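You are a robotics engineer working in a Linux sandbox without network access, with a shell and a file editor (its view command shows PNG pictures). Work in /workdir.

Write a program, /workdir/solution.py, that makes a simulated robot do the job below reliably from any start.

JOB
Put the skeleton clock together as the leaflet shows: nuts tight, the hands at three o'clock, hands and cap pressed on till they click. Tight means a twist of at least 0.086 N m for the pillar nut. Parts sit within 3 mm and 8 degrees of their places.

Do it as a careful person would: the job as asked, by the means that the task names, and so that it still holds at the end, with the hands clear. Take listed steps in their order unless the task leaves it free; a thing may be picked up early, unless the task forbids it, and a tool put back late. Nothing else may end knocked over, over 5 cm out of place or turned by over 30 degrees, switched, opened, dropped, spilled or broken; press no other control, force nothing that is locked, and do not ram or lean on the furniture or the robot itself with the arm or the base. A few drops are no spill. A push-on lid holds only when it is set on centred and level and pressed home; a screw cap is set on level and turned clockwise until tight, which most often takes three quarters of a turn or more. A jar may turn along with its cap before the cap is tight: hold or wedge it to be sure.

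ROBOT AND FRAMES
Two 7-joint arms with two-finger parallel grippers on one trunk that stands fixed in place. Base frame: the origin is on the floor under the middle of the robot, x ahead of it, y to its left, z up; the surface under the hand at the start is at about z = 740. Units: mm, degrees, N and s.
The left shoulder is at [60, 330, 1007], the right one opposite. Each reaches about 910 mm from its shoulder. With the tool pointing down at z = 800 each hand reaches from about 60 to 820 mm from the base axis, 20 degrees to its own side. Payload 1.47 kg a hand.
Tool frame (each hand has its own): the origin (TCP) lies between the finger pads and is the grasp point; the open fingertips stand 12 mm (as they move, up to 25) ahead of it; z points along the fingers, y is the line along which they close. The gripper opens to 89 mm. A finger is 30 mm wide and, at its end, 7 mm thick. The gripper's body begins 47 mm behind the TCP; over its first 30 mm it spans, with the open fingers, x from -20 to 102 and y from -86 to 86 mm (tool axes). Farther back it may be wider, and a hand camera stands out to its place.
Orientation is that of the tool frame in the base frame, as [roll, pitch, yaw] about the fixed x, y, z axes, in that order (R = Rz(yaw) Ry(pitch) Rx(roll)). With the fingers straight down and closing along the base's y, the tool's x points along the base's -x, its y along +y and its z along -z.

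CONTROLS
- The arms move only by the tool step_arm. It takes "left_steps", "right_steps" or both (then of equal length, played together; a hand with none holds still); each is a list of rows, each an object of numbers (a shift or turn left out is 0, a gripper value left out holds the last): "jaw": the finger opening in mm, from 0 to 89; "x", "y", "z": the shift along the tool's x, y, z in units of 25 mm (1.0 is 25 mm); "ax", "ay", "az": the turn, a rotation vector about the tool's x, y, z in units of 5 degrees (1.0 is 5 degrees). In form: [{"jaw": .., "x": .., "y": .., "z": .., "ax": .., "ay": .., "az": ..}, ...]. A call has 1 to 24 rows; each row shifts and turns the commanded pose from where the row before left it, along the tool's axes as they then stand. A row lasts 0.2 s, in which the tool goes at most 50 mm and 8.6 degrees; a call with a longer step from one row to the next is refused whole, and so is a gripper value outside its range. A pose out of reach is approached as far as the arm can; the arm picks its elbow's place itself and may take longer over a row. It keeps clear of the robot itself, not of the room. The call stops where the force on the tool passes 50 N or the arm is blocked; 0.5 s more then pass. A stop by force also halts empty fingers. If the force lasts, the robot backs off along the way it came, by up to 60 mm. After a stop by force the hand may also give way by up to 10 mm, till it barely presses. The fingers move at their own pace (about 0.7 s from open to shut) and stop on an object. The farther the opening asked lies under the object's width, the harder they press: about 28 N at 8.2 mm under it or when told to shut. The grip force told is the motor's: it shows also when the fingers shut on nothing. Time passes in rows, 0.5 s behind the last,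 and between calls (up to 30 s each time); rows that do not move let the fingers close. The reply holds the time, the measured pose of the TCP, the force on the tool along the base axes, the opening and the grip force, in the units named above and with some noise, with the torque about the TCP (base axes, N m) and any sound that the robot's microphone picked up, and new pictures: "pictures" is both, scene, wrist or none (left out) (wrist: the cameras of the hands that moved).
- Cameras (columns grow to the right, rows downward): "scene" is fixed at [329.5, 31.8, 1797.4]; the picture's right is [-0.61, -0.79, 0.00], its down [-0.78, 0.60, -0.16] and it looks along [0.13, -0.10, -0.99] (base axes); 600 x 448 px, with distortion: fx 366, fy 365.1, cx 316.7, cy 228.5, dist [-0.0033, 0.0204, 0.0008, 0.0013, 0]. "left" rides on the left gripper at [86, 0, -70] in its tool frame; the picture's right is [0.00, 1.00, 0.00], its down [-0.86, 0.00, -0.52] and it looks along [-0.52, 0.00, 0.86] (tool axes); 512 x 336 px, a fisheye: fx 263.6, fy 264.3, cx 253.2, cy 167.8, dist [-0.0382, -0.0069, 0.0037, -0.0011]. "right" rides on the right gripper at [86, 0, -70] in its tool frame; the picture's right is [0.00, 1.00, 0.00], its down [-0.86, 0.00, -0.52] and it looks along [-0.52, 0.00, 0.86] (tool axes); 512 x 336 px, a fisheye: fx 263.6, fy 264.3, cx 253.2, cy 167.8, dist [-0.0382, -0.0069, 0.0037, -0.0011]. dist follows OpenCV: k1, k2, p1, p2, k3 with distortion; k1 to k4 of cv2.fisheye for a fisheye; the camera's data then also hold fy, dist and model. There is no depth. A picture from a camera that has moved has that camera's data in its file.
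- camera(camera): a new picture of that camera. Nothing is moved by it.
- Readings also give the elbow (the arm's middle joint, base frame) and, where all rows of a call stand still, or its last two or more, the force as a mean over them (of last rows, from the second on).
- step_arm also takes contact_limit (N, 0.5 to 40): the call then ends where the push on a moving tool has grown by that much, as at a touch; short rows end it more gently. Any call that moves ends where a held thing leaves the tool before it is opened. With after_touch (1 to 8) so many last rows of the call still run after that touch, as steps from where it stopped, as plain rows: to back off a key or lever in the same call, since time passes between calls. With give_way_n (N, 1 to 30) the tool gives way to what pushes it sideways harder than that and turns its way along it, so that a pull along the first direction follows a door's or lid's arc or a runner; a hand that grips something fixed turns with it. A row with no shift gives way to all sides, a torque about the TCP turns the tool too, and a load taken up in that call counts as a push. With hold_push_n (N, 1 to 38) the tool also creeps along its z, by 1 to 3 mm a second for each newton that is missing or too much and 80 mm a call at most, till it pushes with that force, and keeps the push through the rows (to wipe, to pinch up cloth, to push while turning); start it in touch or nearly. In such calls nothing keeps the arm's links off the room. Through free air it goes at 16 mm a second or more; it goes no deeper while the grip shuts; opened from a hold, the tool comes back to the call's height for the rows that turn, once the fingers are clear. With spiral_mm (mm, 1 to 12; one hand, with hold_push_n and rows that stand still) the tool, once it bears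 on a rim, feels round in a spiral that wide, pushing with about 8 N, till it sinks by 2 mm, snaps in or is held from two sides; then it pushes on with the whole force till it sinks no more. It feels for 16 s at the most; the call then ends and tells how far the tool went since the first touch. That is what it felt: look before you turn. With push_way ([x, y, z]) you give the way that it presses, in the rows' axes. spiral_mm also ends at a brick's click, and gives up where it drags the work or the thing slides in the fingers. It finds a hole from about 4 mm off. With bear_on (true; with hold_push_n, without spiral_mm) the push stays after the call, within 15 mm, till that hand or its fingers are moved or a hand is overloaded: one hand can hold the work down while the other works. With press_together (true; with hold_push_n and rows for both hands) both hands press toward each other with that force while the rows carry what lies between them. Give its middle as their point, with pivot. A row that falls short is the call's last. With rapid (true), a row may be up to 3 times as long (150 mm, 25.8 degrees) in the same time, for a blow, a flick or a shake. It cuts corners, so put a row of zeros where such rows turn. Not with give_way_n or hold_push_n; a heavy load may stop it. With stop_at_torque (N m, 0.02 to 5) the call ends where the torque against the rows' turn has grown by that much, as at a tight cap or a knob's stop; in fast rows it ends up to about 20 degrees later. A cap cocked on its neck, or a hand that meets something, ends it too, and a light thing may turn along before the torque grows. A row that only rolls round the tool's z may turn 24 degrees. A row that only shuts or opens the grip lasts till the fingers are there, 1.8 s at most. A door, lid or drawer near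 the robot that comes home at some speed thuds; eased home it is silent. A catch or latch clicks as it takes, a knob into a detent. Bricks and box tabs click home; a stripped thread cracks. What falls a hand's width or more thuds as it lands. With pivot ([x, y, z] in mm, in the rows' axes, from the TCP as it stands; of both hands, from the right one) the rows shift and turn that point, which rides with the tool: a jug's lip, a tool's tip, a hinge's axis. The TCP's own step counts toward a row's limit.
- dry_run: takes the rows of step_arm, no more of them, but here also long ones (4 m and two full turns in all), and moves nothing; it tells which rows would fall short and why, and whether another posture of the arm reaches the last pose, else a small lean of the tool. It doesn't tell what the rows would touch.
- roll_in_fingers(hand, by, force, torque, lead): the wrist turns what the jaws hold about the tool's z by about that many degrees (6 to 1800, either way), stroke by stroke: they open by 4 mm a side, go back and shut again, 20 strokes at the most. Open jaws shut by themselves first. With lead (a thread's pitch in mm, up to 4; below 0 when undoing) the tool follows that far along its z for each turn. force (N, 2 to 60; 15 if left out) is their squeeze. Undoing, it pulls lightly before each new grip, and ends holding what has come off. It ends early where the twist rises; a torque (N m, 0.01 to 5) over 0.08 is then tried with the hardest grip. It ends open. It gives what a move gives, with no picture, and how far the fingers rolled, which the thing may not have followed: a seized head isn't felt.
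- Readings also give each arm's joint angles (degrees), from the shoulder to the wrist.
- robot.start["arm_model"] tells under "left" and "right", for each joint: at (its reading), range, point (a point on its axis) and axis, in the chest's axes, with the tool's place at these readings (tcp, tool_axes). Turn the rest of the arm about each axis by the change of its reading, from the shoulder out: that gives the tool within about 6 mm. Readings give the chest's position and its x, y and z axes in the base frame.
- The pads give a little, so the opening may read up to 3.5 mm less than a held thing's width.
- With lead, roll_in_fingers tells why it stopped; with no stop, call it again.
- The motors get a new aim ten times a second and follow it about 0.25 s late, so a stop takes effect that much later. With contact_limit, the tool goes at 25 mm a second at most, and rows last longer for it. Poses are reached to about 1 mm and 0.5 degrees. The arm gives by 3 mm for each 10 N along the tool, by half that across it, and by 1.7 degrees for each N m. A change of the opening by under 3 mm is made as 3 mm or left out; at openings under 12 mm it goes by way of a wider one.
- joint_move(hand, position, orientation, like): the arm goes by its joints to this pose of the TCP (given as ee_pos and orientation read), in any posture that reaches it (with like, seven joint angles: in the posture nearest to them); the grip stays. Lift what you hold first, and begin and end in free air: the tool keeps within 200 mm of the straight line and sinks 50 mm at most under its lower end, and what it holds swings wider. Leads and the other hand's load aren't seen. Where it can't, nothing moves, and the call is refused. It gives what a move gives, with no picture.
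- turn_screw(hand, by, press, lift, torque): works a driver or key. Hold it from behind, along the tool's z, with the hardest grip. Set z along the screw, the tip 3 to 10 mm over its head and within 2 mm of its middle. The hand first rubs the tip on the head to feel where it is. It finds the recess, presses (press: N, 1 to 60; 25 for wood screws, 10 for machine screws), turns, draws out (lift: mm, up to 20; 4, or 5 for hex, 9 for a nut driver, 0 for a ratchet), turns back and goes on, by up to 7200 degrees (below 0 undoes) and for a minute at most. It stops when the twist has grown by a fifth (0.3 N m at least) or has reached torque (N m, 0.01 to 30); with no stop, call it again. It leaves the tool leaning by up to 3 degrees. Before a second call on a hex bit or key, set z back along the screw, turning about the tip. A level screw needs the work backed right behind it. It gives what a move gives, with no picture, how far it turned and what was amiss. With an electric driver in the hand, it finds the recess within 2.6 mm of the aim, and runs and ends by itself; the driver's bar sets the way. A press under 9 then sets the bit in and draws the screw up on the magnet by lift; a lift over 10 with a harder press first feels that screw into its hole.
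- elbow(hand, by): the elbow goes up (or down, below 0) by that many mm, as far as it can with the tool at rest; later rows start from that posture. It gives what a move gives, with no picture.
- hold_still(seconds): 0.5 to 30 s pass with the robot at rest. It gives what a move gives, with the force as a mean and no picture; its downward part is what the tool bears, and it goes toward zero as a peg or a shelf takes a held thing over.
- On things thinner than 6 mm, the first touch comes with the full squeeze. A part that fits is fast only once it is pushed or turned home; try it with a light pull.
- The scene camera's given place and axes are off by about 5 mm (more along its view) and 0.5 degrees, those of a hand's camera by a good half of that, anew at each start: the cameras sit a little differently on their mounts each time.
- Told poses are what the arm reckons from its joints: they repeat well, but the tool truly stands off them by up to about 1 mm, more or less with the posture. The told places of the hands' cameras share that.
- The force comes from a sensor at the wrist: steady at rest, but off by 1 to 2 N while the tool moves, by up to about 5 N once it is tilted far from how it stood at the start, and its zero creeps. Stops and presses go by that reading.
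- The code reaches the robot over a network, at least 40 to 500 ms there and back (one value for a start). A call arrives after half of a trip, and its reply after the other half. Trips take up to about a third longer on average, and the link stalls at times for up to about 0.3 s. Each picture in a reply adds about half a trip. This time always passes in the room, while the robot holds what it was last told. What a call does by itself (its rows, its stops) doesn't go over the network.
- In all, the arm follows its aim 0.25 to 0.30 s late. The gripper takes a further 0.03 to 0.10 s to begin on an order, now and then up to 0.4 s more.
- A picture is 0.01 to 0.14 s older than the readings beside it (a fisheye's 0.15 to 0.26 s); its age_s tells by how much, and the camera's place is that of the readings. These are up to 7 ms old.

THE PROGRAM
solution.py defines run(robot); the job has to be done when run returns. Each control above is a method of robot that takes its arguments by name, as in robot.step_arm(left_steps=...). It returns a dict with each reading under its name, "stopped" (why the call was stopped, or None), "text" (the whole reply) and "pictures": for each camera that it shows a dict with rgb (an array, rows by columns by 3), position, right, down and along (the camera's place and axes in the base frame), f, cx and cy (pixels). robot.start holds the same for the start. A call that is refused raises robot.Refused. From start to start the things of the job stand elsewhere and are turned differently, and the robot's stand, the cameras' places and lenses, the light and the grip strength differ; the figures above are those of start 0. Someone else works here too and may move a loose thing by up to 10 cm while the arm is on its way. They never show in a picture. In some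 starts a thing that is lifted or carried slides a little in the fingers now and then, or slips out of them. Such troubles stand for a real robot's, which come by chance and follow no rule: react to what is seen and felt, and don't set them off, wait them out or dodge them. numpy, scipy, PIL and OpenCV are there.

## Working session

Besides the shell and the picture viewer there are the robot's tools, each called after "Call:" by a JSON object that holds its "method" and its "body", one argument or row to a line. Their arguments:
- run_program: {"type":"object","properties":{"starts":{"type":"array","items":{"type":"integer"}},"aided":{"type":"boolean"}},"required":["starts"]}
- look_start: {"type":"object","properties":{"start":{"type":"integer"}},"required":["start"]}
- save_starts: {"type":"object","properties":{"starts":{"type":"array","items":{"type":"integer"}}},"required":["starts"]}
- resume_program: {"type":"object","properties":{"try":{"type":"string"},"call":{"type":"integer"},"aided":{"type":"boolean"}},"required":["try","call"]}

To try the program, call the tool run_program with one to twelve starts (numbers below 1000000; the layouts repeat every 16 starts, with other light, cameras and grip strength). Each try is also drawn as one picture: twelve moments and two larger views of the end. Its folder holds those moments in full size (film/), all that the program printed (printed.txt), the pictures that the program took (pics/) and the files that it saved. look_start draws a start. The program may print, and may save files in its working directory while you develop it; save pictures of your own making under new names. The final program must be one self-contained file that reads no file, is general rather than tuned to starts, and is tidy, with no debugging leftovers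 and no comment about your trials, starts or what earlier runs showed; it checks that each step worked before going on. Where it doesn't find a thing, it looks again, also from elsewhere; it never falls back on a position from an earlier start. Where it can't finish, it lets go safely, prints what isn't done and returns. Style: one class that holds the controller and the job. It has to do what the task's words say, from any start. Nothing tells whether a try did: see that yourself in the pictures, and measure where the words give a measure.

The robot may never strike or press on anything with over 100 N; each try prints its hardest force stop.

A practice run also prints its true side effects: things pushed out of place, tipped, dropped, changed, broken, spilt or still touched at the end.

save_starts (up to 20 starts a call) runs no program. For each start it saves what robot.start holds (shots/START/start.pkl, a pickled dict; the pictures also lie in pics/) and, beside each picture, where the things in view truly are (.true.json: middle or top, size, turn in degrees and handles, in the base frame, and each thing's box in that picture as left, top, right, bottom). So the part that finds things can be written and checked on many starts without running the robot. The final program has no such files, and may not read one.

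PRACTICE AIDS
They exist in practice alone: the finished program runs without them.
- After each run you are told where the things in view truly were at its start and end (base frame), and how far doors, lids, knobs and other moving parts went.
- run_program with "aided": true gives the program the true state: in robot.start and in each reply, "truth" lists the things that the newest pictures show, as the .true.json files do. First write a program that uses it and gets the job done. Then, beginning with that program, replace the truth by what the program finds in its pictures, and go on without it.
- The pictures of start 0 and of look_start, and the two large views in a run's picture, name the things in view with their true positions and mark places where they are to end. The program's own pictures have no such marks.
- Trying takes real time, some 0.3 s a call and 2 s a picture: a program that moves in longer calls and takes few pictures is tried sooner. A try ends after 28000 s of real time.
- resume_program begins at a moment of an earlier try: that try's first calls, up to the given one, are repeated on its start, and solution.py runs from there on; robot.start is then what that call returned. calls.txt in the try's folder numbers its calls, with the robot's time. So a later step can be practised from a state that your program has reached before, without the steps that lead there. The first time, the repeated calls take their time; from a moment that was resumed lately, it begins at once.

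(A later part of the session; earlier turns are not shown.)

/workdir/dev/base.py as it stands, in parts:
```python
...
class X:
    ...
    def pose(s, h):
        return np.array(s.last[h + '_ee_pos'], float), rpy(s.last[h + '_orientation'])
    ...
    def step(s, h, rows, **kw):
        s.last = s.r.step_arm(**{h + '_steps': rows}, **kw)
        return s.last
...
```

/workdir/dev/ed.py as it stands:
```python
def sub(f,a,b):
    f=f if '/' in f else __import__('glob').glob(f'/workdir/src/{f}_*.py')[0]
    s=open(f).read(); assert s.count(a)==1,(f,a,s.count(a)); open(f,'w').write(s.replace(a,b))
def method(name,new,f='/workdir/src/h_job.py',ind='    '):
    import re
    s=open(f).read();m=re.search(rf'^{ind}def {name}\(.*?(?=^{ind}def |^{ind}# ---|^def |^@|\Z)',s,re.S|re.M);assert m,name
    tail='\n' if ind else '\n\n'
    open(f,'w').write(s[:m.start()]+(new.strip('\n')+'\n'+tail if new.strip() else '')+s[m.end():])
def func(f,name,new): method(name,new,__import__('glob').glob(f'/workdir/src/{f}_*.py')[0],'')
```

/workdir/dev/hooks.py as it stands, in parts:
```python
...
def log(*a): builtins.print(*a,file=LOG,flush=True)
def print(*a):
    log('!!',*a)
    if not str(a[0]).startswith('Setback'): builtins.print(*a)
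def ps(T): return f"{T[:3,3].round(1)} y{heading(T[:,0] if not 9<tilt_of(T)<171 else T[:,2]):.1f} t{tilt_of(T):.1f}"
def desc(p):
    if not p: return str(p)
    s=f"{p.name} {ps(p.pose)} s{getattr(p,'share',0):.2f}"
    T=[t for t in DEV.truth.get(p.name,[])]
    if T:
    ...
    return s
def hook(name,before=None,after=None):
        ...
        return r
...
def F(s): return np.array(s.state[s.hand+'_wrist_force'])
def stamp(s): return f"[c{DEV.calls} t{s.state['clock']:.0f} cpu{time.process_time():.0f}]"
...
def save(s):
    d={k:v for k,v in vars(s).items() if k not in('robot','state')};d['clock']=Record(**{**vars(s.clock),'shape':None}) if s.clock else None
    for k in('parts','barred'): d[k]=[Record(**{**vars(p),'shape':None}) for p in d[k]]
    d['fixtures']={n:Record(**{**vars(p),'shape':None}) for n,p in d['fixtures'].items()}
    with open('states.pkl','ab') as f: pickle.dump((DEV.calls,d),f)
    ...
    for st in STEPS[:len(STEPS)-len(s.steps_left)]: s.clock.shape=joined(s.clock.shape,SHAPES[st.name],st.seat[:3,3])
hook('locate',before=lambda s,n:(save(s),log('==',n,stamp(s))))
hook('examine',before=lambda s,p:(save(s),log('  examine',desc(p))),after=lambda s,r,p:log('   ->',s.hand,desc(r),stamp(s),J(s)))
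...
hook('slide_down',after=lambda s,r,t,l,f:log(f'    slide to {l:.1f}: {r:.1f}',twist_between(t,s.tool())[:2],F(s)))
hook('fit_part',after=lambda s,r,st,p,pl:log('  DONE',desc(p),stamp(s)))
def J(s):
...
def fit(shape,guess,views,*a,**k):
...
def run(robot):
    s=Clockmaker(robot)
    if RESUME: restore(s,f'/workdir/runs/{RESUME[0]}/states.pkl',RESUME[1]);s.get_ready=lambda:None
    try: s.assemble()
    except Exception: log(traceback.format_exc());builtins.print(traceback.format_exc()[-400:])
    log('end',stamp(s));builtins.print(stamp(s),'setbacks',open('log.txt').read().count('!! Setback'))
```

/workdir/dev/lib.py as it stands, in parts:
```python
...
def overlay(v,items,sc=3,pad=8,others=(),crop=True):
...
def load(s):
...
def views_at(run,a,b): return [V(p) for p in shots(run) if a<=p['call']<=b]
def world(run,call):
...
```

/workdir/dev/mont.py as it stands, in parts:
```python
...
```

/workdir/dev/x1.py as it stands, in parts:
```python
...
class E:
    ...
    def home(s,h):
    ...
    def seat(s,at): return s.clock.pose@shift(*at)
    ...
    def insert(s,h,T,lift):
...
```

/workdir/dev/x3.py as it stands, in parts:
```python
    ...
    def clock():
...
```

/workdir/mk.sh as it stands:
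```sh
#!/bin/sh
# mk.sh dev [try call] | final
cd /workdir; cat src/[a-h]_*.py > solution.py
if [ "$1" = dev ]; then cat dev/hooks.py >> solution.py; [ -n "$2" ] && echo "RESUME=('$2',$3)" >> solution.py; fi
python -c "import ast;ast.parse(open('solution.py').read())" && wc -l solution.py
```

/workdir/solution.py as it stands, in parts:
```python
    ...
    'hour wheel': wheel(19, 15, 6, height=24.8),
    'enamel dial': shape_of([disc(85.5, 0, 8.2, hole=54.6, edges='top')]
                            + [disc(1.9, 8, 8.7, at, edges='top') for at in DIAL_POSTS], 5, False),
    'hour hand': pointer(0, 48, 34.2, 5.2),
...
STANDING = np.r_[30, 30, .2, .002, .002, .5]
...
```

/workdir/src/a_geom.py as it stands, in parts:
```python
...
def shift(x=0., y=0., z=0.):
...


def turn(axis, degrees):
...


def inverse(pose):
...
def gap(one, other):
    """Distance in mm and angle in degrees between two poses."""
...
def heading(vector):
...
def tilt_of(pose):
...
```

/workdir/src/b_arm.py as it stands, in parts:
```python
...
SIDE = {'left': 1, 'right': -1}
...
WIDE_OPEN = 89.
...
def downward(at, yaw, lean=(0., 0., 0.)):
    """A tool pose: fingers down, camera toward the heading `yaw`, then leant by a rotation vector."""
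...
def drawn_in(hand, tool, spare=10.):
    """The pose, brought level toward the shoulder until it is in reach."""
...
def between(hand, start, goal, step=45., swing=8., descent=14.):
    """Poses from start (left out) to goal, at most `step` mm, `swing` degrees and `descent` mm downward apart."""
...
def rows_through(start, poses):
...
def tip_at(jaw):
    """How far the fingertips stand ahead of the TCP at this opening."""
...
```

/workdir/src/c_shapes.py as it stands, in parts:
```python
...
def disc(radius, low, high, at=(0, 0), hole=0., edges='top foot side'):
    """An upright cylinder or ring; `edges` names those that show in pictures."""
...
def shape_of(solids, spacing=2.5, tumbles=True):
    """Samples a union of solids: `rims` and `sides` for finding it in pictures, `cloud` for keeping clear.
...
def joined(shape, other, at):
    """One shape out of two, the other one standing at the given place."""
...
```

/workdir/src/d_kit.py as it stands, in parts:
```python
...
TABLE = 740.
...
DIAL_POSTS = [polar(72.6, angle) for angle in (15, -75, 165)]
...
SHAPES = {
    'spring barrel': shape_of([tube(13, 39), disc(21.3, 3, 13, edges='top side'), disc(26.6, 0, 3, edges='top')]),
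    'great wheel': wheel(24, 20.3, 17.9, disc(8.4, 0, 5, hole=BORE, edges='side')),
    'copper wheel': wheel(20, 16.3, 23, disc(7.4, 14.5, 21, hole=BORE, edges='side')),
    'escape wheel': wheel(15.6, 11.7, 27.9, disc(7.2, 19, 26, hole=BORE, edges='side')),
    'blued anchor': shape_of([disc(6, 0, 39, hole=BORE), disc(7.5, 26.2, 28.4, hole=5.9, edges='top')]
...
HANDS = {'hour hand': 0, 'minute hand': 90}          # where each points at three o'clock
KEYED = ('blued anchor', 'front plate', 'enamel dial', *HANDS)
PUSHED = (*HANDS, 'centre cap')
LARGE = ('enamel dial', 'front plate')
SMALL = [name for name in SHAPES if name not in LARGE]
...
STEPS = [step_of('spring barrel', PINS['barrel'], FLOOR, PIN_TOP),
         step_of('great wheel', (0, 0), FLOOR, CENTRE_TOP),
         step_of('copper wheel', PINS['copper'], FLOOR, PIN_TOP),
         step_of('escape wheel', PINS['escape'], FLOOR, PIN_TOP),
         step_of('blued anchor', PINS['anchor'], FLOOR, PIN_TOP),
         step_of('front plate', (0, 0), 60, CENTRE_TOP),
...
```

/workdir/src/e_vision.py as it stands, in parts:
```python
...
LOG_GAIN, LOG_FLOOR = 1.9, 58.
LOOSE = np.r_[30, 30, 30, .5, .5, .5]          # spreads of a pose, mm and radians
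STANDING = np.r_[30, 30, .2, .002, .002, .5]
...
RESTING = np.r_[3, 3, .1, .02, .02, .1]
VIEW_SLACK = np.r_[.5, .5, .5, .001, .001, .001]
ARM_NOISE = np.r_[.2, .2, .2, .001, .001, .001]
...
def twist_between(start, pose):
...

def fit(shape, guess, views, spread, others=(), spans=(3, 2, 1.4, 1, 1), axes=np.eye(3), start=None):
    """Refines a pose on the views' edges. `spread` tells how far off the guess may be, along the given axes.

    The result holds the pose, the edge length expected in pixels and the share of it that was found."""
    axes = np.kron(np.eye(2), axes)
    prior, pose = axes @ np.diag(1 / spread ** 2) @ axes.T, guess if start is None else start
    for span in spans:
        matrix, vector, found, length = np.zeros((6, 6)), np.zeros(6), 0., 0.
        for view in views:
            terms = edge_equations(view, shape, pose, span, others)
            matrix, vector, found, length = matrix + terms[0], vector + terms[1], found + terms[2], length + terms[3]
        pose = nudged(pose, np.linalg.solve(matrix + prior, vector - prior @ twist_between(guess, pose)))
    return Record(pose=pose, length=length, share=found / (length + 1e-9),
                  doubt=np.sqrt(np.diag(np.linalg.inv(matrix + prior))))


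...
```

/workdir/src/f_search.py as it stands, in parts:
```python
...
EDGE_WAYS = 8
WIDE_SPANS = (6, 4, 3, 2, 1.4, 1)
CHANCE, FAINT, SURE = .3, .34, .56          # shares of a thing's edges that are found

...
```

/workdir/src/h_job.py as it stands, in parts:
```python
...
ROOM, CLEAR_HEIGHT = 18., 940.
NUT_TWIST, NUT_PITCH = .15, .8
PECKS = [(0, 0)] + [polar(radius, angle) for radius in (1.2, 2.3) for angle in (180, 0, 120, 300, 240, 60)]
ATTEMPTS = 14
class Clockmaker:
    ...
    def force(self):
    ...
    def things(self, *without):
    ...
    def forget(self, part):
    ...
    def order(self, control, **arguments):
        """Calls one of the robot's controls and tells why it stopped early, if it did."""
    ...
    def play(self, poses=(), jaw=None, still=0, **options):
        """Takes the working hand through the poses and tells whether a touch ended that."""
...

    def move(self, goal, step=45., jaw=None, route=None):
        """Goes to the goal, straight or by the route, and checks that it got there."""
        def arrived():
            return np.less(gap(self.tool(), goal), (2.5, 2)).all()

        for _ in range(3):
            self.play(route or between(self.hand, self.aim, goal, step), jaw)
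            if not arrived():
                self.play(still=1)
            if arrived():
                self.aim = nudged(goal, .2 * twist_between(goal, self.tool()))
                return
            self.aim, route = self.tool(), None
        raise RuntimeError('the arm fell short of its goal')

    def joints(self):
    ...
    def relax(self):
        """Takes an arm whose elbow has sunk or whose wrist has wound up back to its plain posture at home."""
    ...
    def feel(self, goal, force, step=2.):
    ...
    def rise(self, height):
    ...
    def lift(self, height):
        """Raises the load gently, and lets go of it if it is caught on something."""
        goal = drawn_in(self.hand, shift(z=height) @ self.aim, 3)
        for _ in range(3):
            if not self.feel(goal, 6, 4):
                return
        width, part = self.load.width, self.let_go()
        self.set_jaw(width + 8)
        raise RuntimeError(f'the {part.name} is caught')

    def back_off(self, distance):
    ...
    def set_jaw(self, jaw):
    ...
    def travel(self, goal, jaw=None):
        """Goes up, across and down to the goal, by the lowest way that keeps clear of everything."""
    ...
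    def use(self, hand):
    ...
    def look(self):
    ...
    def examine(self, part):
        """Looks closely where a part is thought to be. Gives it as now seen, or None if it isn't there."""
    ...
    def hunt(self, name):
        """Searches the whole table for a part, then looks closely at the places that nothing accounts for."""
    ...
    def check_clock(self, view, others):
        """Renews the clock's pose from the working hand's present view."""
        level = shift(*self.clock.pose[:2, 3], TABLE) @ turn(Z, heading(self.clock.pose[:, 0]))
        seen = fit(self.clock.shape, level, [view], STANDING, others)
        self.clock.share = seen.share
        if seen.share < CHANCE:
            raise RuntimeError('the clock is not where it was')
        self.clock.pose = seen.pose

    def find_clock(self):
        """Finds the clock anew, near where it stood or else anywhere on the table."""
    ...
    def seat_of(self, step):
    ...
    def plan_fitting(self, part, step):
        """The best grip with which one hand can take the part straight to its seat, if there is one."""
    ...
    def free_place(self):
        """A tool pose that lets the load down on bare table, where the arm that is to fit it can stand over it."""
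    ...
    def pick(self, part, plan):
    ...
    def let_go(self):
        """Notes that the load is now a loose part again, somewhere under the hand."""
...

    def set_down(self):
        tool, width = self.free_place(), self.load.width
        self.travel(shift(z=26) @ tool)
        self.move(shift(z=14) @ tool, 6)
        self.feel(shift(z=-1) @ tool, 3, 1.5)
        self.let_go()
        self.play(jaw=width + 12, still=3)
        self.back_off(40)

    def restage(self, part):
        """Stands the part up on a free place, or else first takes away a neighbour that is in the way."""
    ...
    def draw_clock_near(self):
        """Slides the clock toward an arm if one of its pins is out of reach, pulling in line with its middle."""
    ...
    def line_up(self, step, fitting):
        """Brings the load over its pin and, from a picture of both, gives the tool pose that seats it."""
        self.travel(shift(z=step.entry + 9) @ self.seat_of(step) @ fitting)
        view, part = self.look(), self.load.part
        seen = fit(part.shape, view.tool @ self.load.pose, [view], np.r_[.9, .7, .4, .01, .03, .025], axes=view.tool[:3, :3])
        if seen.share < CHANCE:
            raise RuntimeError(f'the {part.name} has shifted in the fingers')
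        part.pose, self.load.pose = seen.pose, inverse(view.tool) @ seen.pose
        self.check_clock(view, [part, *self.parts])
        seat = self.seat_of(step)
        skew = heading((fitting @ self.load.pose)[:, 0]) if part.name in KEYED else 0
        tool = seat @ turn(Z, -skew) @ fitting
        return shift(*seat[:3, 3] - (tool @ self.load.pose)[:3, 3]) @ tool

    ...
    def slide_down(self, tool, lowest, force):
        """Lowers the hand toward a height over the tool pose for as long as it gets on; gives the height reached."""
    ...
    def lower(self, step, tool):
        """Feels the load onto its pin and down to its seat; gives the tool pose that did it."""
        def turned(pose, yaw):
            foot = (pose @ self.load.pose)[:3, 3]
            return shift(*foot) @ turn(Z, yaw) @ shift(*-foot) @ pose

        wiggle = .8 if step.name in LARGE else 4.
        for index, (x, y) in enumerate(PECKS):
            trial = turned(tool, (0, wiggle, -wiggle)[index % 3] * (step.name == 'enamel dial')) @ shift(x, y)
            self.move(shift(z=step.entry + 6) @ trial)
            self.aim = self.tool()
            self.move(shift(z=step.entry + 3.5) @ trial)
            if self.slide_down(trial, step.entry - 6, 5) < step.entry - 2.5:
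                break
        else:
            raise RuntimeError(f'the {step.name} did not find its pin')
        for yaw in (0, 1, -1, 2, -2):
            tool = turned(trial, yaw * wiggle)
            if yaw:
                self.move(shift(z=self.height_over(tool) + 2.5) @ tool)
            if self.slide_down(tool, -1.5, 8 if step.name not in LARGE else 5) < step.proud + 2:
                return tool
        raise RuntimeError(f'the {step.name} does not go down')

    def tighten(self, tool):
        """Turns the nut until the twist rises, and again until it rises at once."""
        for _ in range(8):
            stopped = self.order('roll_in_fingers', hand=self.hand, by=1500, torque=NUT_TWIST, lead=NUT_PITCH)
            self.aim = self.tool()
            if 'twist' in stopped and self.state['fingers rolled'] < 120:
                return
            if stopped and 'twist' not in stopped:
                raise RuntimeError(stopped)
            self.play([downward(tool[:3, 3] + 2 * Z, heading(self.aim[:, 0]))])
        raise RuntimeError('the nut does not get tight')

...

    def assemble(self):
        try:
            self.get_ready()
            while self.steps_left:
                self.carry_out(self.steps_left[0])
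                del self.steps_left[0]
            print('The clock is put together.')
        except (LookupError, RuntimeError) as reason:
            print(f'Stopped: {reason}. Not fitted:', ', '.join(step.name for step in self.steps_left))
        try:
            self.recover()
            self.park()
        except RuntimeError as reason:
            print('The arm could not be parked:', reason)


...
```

```bash
cd /workdir; python - <<'EOF'
import sys;sys.path.insert(0,'dev')
from ed import *
sub('e','''VIEW_SLACK =''','''ON_PIN = np.r_[.7, .7, 2, .01, .01, .3]
IN_HAND = np.r_[.9, .7, .4, .01, .03, .025]
VIEW_SLACK =''')
sub('h','''np.r_[.9, .7, .4, .01, .03, .025], axes''','''IN_HAND, axes''')
sub('h','''NUT_TWIST, NUT_PITCH = .15, .8
''','''NUT_TWIST, NUT_PITCH, HARDEST_PUSH = .15, .8, 40.
''')
sub('h','''        seen = fit(self.clock.shape, level, [view], STANDING, others)
''','''        seen = max((fit(self.clock.shape, level, [view], STANDING, others, spans) for spans in (SPANS, WIDE_SPANS)),
                   key=merit_of)
''')
sub('e','''spans=(3, 2, 1.4, 1, 1), axes''','''spans=SPANS, axes''')
sub('f','''WIDE_SPANS = (6, 4, 3, 2, 1.4, 1)
''','')
sub('e','''LOOSE = np''','''SPANS, WIDE_SPANS = (3, 2, 1.4, 1, 1), (6, 4, 3, 2, 1.4, 1)          # pixels, round by round
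LOOSE = np''')
sub('h','''        width, part = self.load.width, self.let_go()
        self.set_jaw(width + 8)
        raise RuntimeError(f'the {part.name} is caught')
''','''        raise RuntimeError(f'the {self.release().name} is caught')
''')
method('set_down','''
    def release(self, by=8):
        part = self.let_go()
        self.play(jaw=min(self.jaw() + by, WIDE_OPEN), still=3)
        return part

    def set_down(self):
        tool = self.free_place()
        self.travel(shift(z=26) @ tool)
        self.move(shift(z=14) @ tool, 6)
        self.feel(shift(z=-1) @ tool, 3, 1.5)
        self.release(12)
        self.back_off(40)
''')
s=open('src/h_job.py').read()
s=s[:s.index('    def tighten(')]+'''    def insert(self, step, part, plan):
        self.pick(part, plan)
        self.clicked = False
        self.lower(step, self.line_up(step, plan.fitting))
        self.release().pose = self.seat_of(step)

    def tool_at(self, step, height=0.):
        """The tool pose that grips the placed part on its seat, raised by so much."""
        return shift(z=height) @ self.seat_of(step) @ self.placed.fitting

    def confirm(self, step):
        """Looks from above at the placed part; gives by how many degrees it is turned from where it should be."""
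        part, above = self.placed.part, drawn_in(self.placed.hand, self.tool_at(step, 45), 3)
        self.use(self.placed.hand)
        if np.linalg.norm((above - self.aim)[:2, 3]) > 12:
            self.travel(above, self.placed.grip.width + 9)
        self.move(above, 12)
        view = self.look()
        self.check_clock(view, self.parts)
        guess = shift(z=step.proud / 2) @ self.seat_of(step)
        seen = max((fit(part.shape, guess @ turn(Z, yaw), [view], ON_PIN, self.things(part))
                    for yaw in ((0, 4, -4, 8, -8) if part.name in HANDS else (0,))), key=merit_of)
        if seen.share < CHANCE or gap(seen.pose, guess)[0] > 4:
            self.placed = None
            raise RuntimeError(f'the {step.name} is not seen on its seat')
        part.pose = seen.pose
        return heading((inverse(guess) @ seen.pose)[:, 0]) if step.name in KEYED else 0.

    def straddle(self, step, height):
        """Lowers the open fingers round the placed part."""
        self.move(self.tool_at(step, height + 20), 12)
        if self.slide_down(self.tool_at(step), height, 4) > height + 2.5:
            self.rise(20)
            raise RuntimeError(f'the fingers do not get round the {step.name}')

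    def straighten(self, step):
        """Checks that the placed part is on its seat, and turns it on its pin until it points the right way."""
        for attempt in range(4):
            skew = self.confirm(step)
            if abs(skew) < 3.5 + attempt:
                return
            if step.name in LARGE:
                break
            self.straddle(step, 1)
            self.set_jaw(0)
            self.play(between(self.hand, self.aim, self.aim @ turn(Z, skew), swing=1.5), still=2)
            self.set_jaw(self.placed.grip.width + 8)
        self.placed = None
        raise RuntimeError(f'the {step.name} does not point the right way')

    def tighten(self, step):
        """Turns the nut until the twist rises, and again until it rises at once; then unwinds the wrist."""
        self.straddle(step, 3)
        for _ in range(6):
            stopped = self.order('roll_in_fingers', hand=self.hand, by=1500, torque=NUT_TWIST, lead=NUT_PITCH)
            tight, self.aim = 'twist' in stopped and self.state['fingers rolled'] < 120, self.tool()
            if tight or stopped and 'twist' not in stopped:
                break
            self.play([downward(self.tool_at(step, 2.5)[:3, 3], heading(self.aim[:, 0]))])
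        wound = SIDE[self.hand] * self.joints()[6]
        self.play([shift(z=height) @ self.aim for height in (0, 0, 8, 20, 32)], self.placed.grip.width + 8)
        self.play([self.aim @ turn(Z, wound * share) for share in np.arange(1, 11) / 10])
        if not tight:
            raise RuntimeError('the nut is not tight yet')

    def push_home(self):
        """Presses down ever harder, steering off side forces, until a click is heard; then eases off again."""
        start, rest = self.aim, self.force()
        for _ in range(16):
            push = self.force() - rest
            if self.clicked or push[2] > HARDEST_PUSH or self.shove(shift(*.3 * push[:2], -2.5) @ self.aim):
                break
        self.shove(shift(z=3) @ start)

    def press(self, step):
        """Feels the top of a small part with the fingertips, on both sides of its pin; presses a push fit home."""
        jaw = 0 if step.name == 'centre cap' else 7.5
        top = self.seat_of(step)[2, 3] + SHAPES[step.name].high.max() + tip_at(jaw)
        tool = self.tool_at(step, top - self.tool_at(step)[2, 3])
        self.move(shift(z=7) @ tool)
        self.set_jaw(jaw)
        height = self.slide_down(tool, -3.5, 4)
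        if step.name in PUSHED:
            self.push_home()
        self.move(shift(z=7) @ tool)
        self.set_jaw(self.placed.grip.width + 8)
        if not (self.clicked if step.name in PUSHED else abs(height) < 2.4):
            self.placed = None
            raise RuntimeError(f'the {step.name} is not home')

    def finish(self, step):
        """Makes the placed part fast and checks it; from then on it counts as a piece of the clock."""
        self.straighten(step)
        if step.name == 'pillar nut':
            self.tighten(step)
            self.confirm(step)
        if step.name in SMALL and not (step.name in PUSHED and self.clicked):
            self.press(step)
        if step.name in KEYED + PUSHED and step.name in SMALL:
            self.straighten(step)
        self.move(drawn_in(self.hand, self.tool_at(step, 45), 3), 12)
        self.forget(self.placed.part)
        self.clock.shape = joined(self.clock.shape, SHAPES[step.name], step.seat[:3, 3])

    # ------------------------------------------------------------ the job

    def recover(self):
        """Leaves the working hand empty and in free air."""
        for attempt in range(5):
            try:
                self.aim = self.tool()
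                if self.load and attempt > 2:
                    self.feel(shift(z=TABLE - self.aim[2, 3]) @ self.aim, 3, 4)
                    self.release()
                if self.load:
                    self.lift(16)
                elif self.state[self.hand + '_gripper_force'] > 5:
                    self.set_jaw(min(self.jaw() + 10, WIDE_OPEN))
                self.relax()
                if self.load:
                    self.set_down()
                return
            except RuntimeError as setback:
                print('Setback:', setback)

    def place(self, step):
        """Puts the step's part on its pin, unless it is fast there already, or else stands it where that can be done."""
        self.draw_clock_near()
        part = self.locate(step)
        plan = self.plan_fitting(part, step)
        if not plan:
            return self.restage(part)
        on_pin = gap(part.pose, self.seat_of(step))[0] < step.proud + 3
        if not (on_pin and (self.clicked or step.name == 'pillar nut')):
            self.insert(step, part, plan)
        self.placed = Record(part=part, **vars(plan))

    def carry_out(self, step):
        self.barred, self.failed_grips, self.placed, self.clicked = [], [], None, False
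        for _ in range(ATTEMPTS):
            try:
                if self.clock.share < CHANCE:
                    self.find_clock()
                if not self.placed:
                    self.place(step)
                if self.placed:
                    return self.finish(step)
            except RuntimeError as setback:
                print('Setback:', setback)
                self.recover()
        raise LookupError(f'the {step.name} could not be fitted')

'''+s[s.index('    def assemble('):]
open('src/h_job.py','w').write(s)
sub('h','''    def move(self, goal, step=45.''','''    def shove(self, goal):
        """One step of the commanded pose against something that doesn't give."""
        rows, self.aim = rows_through(self.aim, [goal]), goal
        return self.order('step_arm', **{self.hand + '_steps': rows + [{}]})

    def move(self, goal, step=45.''')
method('locate','''
    def locate(self, step):
        """The part for the step, freshly seen from close by; the table is searched again if it is lost."""
        def trouble(part):
            return tilt_of(part.pose) + part.pose[0, 3] / 20 - 200 * (gap(part.pose, self.seat_of(step))[0] < 12)

        for _ in range(10):
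            known = [part for part in self.parts if part.name == step.name]
            if known:
                part = self.examine(min(known, key=trouble))
                if part:
                    return part
            else:
                if self.surveys % 2 == 0:
                    self.barred = []
                self.hunt(step.name)
        raise LookupError(f'the {step.name} is nowhere to be seen')
''')
sub('h','''        """Feels the load onto its pin and down to its seat; gives the tool pose that did it."""''','''        """Feels the load onto its pin and down to its seat."""''')
sub('h','''< step.proud + 2:
                return tool
''','''< step.proud + 2:
                return
''')
h='/workdir/dev/hooks.py'
sub(h,"hook('locate',before=lambda s,n:(save(s),log('==',n,stamp(s))))","hook('locate',before=lambda s,n:(save(s),log('==',n.name,stamp(s))))")
sub(h,"hook('fit_part',after=lambda s,r,st,p,pl:log('  DONE',desc(p),stamp(s)))","""hook('finish',after=lambda s,r,st:log('  DONE',desc(s.placed.part),stamp(s)))
hook('shove',after=lambda s,r,g:log('    shove',ps(s.tool()),F(s),s.jaw()))
class Abort(Exception): pass
LIMIT=Record(setbacks=7,time=3600)
def _abort(s,*a,**k):
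    if open('log.txt').read().count('!! Setback')>LIMIT.setbacks or s.state['clock']>LIMIT.time: raise Abort()
hook('place',before=_abort);hook('hunt',before=_abort);hook('finish',before=_abort)""")
sub(h,"""    d={k:v for k,v in vars(s).items() if k not in('robot','state')};""","""    d={k:v for k,v in vars(s).items() if k not in('robot','state','placed')};""")
sub(h,"""    except Exception: log(""","""    except Abort: builtins.print('aborted at',s.steps_left[0].name)
    except Exception: log(""")
EOF
grep -n "def line_up" -A14 src/h_job.py; ./mk.sh dev
```

```text
503:    def line_up(self, step, fitting):
504-        """Brings the load over its pin and, from a picture of both, gives the tool pose that seats it."""
505-        self.travel(shift(z=step.entry + 9) @ self.seat_of(step) @ fitting)
506-        view, part = self.look(), self.load.part
507-        seen = fit(part.shape, view.tool @ self.load.pose, [view], IN_HAND, axes=view.tool[:3, :3])
508-        if seen.share < CHANCE:
509-            raise RuntimeError(f'the {part.name} has shifted in the fingers')
510-        part.pose, self.load.pose = seen.pose, inverse(view.tool) @ seen.pose
511-        self.check_clock(view, [part, *self.parts])
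512-        seat = self.seat_of(step)
513-        skew = heading((fitting @ self.load.pose)[:, 0]) if part.name in KEYED else 0
514-        tool = seat @ turn(Z, -skew) @ fitting
515-        return shift(*seat[:3, 3] - (tool @ self.load.pose)[:3, 3]) @ tool
516-
517-    def height_over(self, tool):
1821 solution.py
```

```bash
cd /workdir/dev; export OMP_NUM_THREADS=1 OPENBLAS_NUM_THREADS=1; python - <<'EOF'
from lib import *
w=world('015_start7',533)
ims=[]
for v in views_at('015_start7',533,533):
    pose=w.clock.pose@STEPS[11].seat
    print(v.call,ps(v.tool),ps(pose))
    im=overlay(v,[(SHAPES['enamel dial'],pose)],3,crop=False)
    cv2.imwrite('../v/a.png',im)
EOF
```

```text
533 [557.3 -10.  891. ] y136.8 t179.6 [590.4  50.3 820.1] y-89.8 t0.2
```

View /workdir/v/a.png

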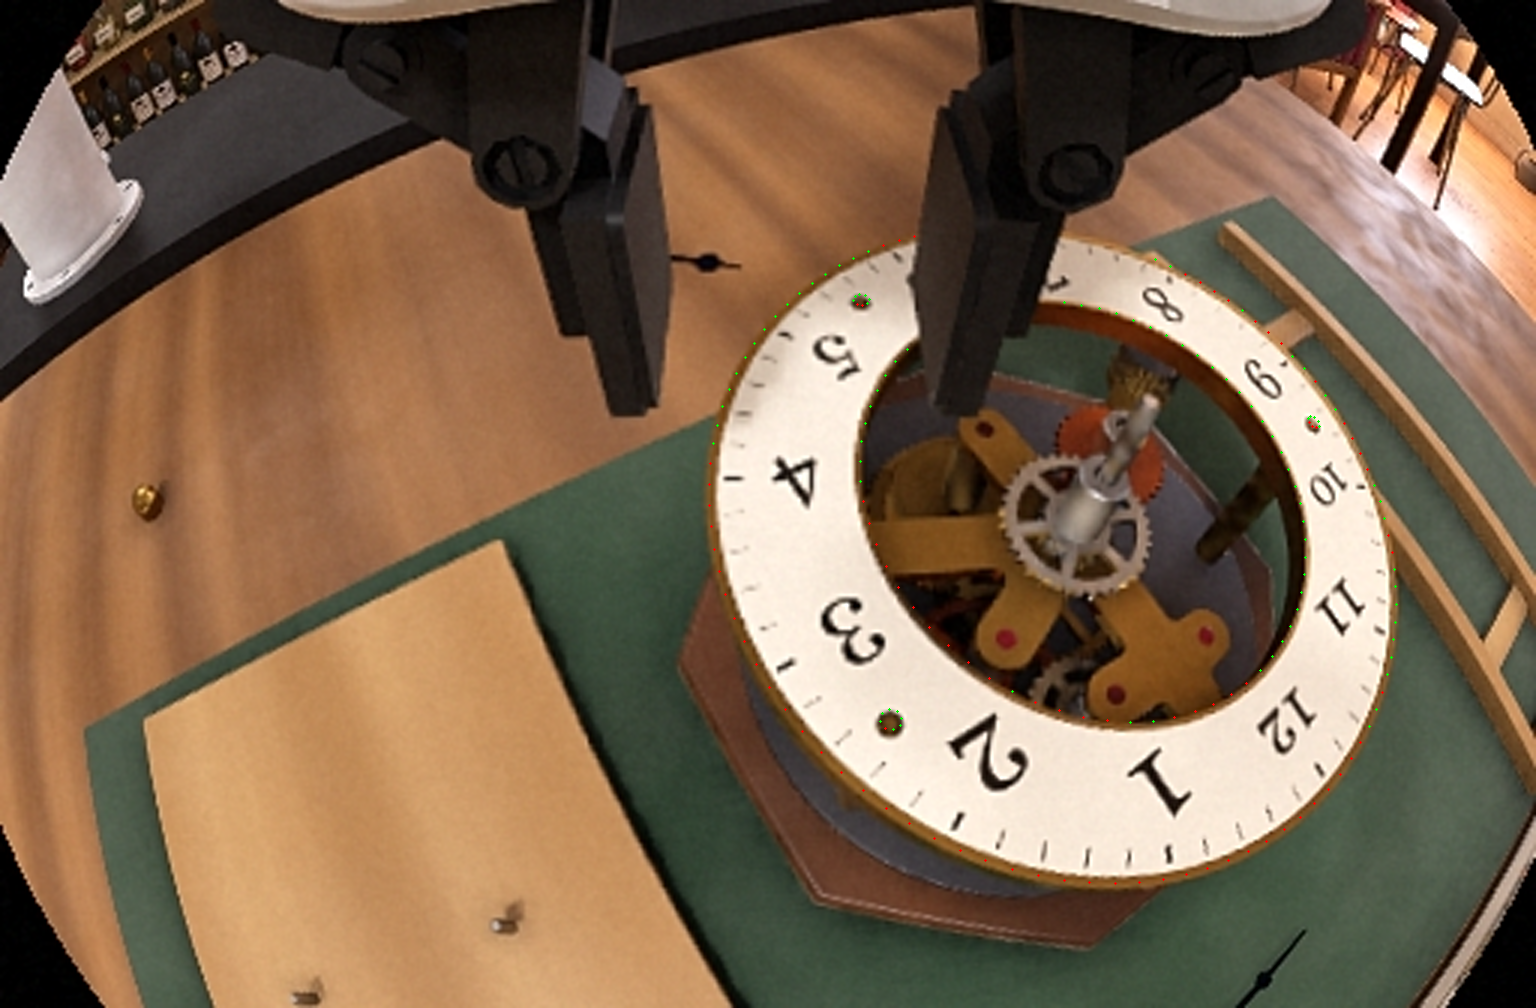

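```bash
cd /workdir/dev; export OMP_NUM_THREADS=1 OPENBLAS_NUM_THREADS=1; python - <<'EOF'
from lib import *
w=world('015_start7',533)
def dial(ro,ri,h=8.2):
    return shape_of([disc(85.5,0,h-.6,hole=ri,edges=''),disc(ro,h-.6,h,hole=ri,edges='top')]+[disc(1.9, 8, 8.7, at, edges='top') for at in DIAL_POSTS],5,False)
pose=w.clock.pose@STEPS[11].seat
vs=views_at('015_start7',533,533)+views_at('015_start7',570,575)
rack=views_at('015_start7',490,498);rp=[p for p in world('015_start7',490).parts if p.name=='enamel dial'][0].pose
for ro in (83,83.4,83.8,84.2):
  for ri in (54.2,54.6,55,55.4):
    sh=dial(ro,ri);out=[]
    for v in vs[:1]+vs[2:3]:
        r=fit(sh,pose,[v],ON_PIN*3);out+=[twist_between(pose,r.pose)[:3],round(r.share,2)]
    r=fit(sh,rp,rack,LOOSE);out+=[r.pose[:3,3],round(r.share,2)]
    print(ro,ri,*out)
EOF
```

```text
83 54.2 [ 0.73 -1.55  1.03] 0.83 [ 0.76 -1.39  1.37] 0.87 [572.24 257.95 753.56] 0.57
83 54.6 [ 0.72 -1.51  0.91] 0.9 [ 0.66 -1.41  1.15] 0.92 [572.14 258.06 753.41] 0.57
83 55 [ 0.75 -1.43  0.91] 0.89 [ 0.58 -1.35  0.99] 0.86 [572.09 258.09 753.23] 0.56
83 55.4 [ 0.71 -1.41  0.98] 0.79 [ 0.55 -1.3   0.98] 0.75 [572.19 258.04 753.11] 0.53
83.4 54.2 [ 0.52 -1.03  0.54] 0.8 [ 0.42 -1.17  0.7 ] 0.82 [572.   258.2  752.94] 0.64
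83.4 54.6 [ 0.49 -1.07  0.32] 0.86 [ 0.38 -1.18  0.53] 0.91 [571.93 258.25 752.68] 0.68
83.4 55 [ 0.54 -0.98  0.24] 0.92 [ 0.3  -1.17  0.33] 0.93 [571.87 258.26 752.44] 0.69
83.4 55.4 [ 0.53 -0.93  0.25] 0.88 [ 0.24 -1.1   0.21] 0.84 [571.9  258.26 752.24] 0.64
83.8 54.2 [ 0.34 -0.53 -0.04] 0.75 [ 0.07 -0.98 -0.03] 0.74 [571.77 258.38 752.28] 0.7
83.8 54.6 [ 0.32 -0.57 -0.21] 0.81 [ 0.07 -0.97 -0.11] 0.86 [571.73 258.4  752.  ] 0.77
83.8 55 [ 0.31 -0.55 -0.36] 0.89 [ 0.02 -0.96 -0.3 ] 0.93 [571.67 258.42 751.71] 0.79
83.8 55.4 [ 0.33 -0.46 -0.42] 0.92 [-0.06 -0.91 -0.49] 0.91 [571.62 258.46 751.43] 0.74
84.2 54.2 [ 0.14 -0.   -0.63] 0.72 [-0.32 -0.79 -0.81] 0.68 [571.56 258.5  751.66] 0.68
84.2 54.6 [ 0.14 -0.06 -0.71] 0.77 [-0.27 -0.75 -0.8 ] 0.79 [571.54 258.52 751.38] 0.74
84.2 55 [ 0.11 -0.08 -0.93] 0.84 [-0.28 -0.75 -0.94] 0.89 [571.47 258.55 751.04] 0.77
84.2 55.4 [ 0.14 -0.03 -1.02] 0.91 [-0.32 -0.71 -1.14] 0.94 [571.42 258.61 750.69] 0.73
```

```bash
cd /workdir; python - <<'EOF'
import sys;sys.path.insert(0,'dev')
from ed import *
sub('d',"""shape_of([disc(85.5, 0, 8.2, hole=54.6, edges='top')]
""","""shape_of([disc(85.5, 0, 7.6, hole=54.9, edges=''), disc(83.7, 7.6, 8.2, hole=54.9, edges='top')]
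""")
EOF
cat > dev/x4.py <<'EOF'
ORDER=[STEPS[6],STEPS[13],STEPS[14]]
STEPS=ORDER+[s for s in STEPS if not any(s is o for o in ORDER)]
def _stop(s,st):
    if len(s.steps_left)<=len(STEPS)-len(ORDER): raise Abort()
hook('carry_out',before=_stop)
EOF
./mk.sh dev; cat dev/x4.py >> solution.py
```

```text
1821 solution.py
```

Call:
{"method": "run_program", "body": {
  "starts": [2,10],
  "aided": true
}}

```text
start 2: the program ran to its end; ended at 474 s after 198 calls; force stops 0; side effects: none; picture: runs/017_start2/film.png
truly, at the start (base frame, mm): clock back middle [595.0, 101.0, 797.0], turned -92.0 degrees; spring barrel middle [871.0, -196.0, 760.0], turned -75.0 degrees; great wheel middle [588.0, -294.0, 759.0], turned 141.0 degrees; copper wheel middle [672.0, -225.0, 759.0], turned -174.0 degrees; escape wheel middle [411.0, 91.0, 759.0], turned -1.0 degrees; blued anchor middle [365.0, -93.0, 759.0], turned -105.0 degrees; front plate middle [662.0, 306.0, 760.0], turned -89.0 degrees; small wheel middle [592.0, -30.0, 755.0], turned 84.0 degrees; hour wheel middle [353.0, 1.0, 752.0], turned -121.0 degrees; enamel dial middle [501.0, 303.0, 756.0], turned -89.0 degrees; pillar nut middle [560.0, -114.0, 753.0], turned -169.0 degrees; pillar nut middle [599.0, -128.0, 753.0], turned -97.0 degrees; pillar nut middle [469.0, -254.0, 746.0], turned -19.0 degrees; hour hand middle [499.0, -35.0, 752.0], turned -131.0 degrees; minute hand middle [718.0, 92.0, 744.0], turned -2.0 degrees; centre cap middle [580.0, -226.0, 747.0], turned -47.0 degrees
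truly, at the end (base frame, mm): clock back middle [594.0, 102.0, 797.0], turned -91.0 degrees; spring barrel middle [871.0, -196.0, 760.0], turned -75.0 degrees; great wheel middle [588.0, -294.0, 759.0], turned 141.0 degrees; copper wheel middle [672.0, -225.0, 759.0], turned -174.0 degrees; escape wheel middle [411.0, 91.0, 759.0], turned -1.0 degrees; blued anchor middle [365.0, -93.0, 759.0], turned -105.0 degrees; front plate middle [662.0, 306.0, 760.0], turned -89.0 degrees; small wheel middle [592.0, -30.0, 755.0], turned 84.0 degrees; hour wheel middle [353.0, 1.0, 752.0], turned -121.0 degrees; enamel dial middle [501.0, 303.0, 756.0], turned -89.0 degrees; pillar nut middle [560.0, -114.0, 753.0], turned -169.0 degrees; pillar nut middle [599.0, -128.0, 753.0], turned -97.0 degrees; pillar nut middle [660.0, 101.0, 809.0], turned 20.0 degrees; hour hand middle [499.0, -35.0, 752.0], turned -131.0 degrees; minute hand middle [628.0, 99.0, 843.0], turned -95.0 degrees; centre cap middle [580.0, -226.0, 747.0], turned -47.0 degrees
aborted at minute hand
[c198 t474 cpu30] setbacks 8

start 10: the program ran to its end; ended at 981 s after 394 calls; force stops 0; side effects: none; picture: runs/017_start10/film.png
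truly, at the start (base frame, mm): clock back middle [622.0, 158.0, 797.0], turned -87.0 degrees; spring barrel middle [712.0, -225.0, 760.0], turned 87.0 degrees; great wheel middle [767.0, 156.0, 759.0], turned 80.0 degrees; copper wheel middle [543.0, -29.0, 767.0], turned -106.0 degrees; escape wheel middle [750.0, -159.0, 759.0], turned 95.0 degrees; blued anchor middle [812.0, -197.0, 759.0], turned -78.0 degrees; front plate middle [720.0, 418.0, 760.0], turned -80.0 degrees; small wheel middle [539.0, -89.0, 755.0], turned -63.0 degrees; hour wheel middle [693.0, -64.0, 760.0], turned 97.0 degrees; enamel dial middle [561.0, 391.0, 756.0], turned -80.0 degrees; pillar nut middle [610.0, 37.0, 750.0], turned 1.0 degrees; pillar nut middle [606.0, -25.0, 753.0], turned -7.0 degrees; pillar nut middle [490.0, -116.0, 746.0], turned 168.0 degrees; hour hand middle [471.0, 43.0, 744.0], turned -15.0 degrees; minute hand middle [787.0, 133.0, 744.0], turned -3.0 degrees; centre cap middle [565.0, -151.0, 747.0], turned -5.0 degrees
truly, at the end (base frame, mm): clock back middle [623.0, 158.0, 797.0], turned -87.0 degrees; spring barrel middle [712.0, -225.0, 760.0], turned 87.0 degrees; great wheel middle [767.0, 156.0, 759.0], turned 80.0 degrees; copper wheel middle [543.0, -29.0, 767.0], turned -106.0 degrees; escape wheel middle [750.0, -159.0, 759.0], turned 95.0 degrees; blued anchor middle [812.0, -197.0, 759.0], turned -78.0 degrees; front plate middle [720.0, 418.0, 760.0], turned -80.0 degrees; small wheel middle [539.0, -89.0, 755.0], turned -63.0 degrees; hour wheel middle [693.0, -64.0, 760.0], turned 97.0 degrees; enamel dial middle [561.0, 391.0, 756.0], turned -80.0 degrees; pillar nut middle [610.0, 37.0, 750.0], turned 1.0 degrees; pillar nut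 middle [606.0, -25.0, 753.0], turned -7.0 degrees; pillar nut middle [689.0, 162.0, 809.0], turned -155.0 degrees; hour hand middle [471.0, 43.0, 744.0], turned -15.0 degrees; minute hand middle [787.0, 133.0, 744.0], turned -3.0 degrees; centre cap middle [565.0, -151.0, 747.0], turned -5.0 degrees
Stopped: the minute hand is nowhere to be seen. Not fitted: minute hand, centre cap, spring barrel, great wheel, copper wheel, escape wheel, blued anchor, front plate, pillar nut, pillar nut, small wheel, hour wheel, enamel dial, hour hand
[c394 t981 cpu134] setbacks 4
```

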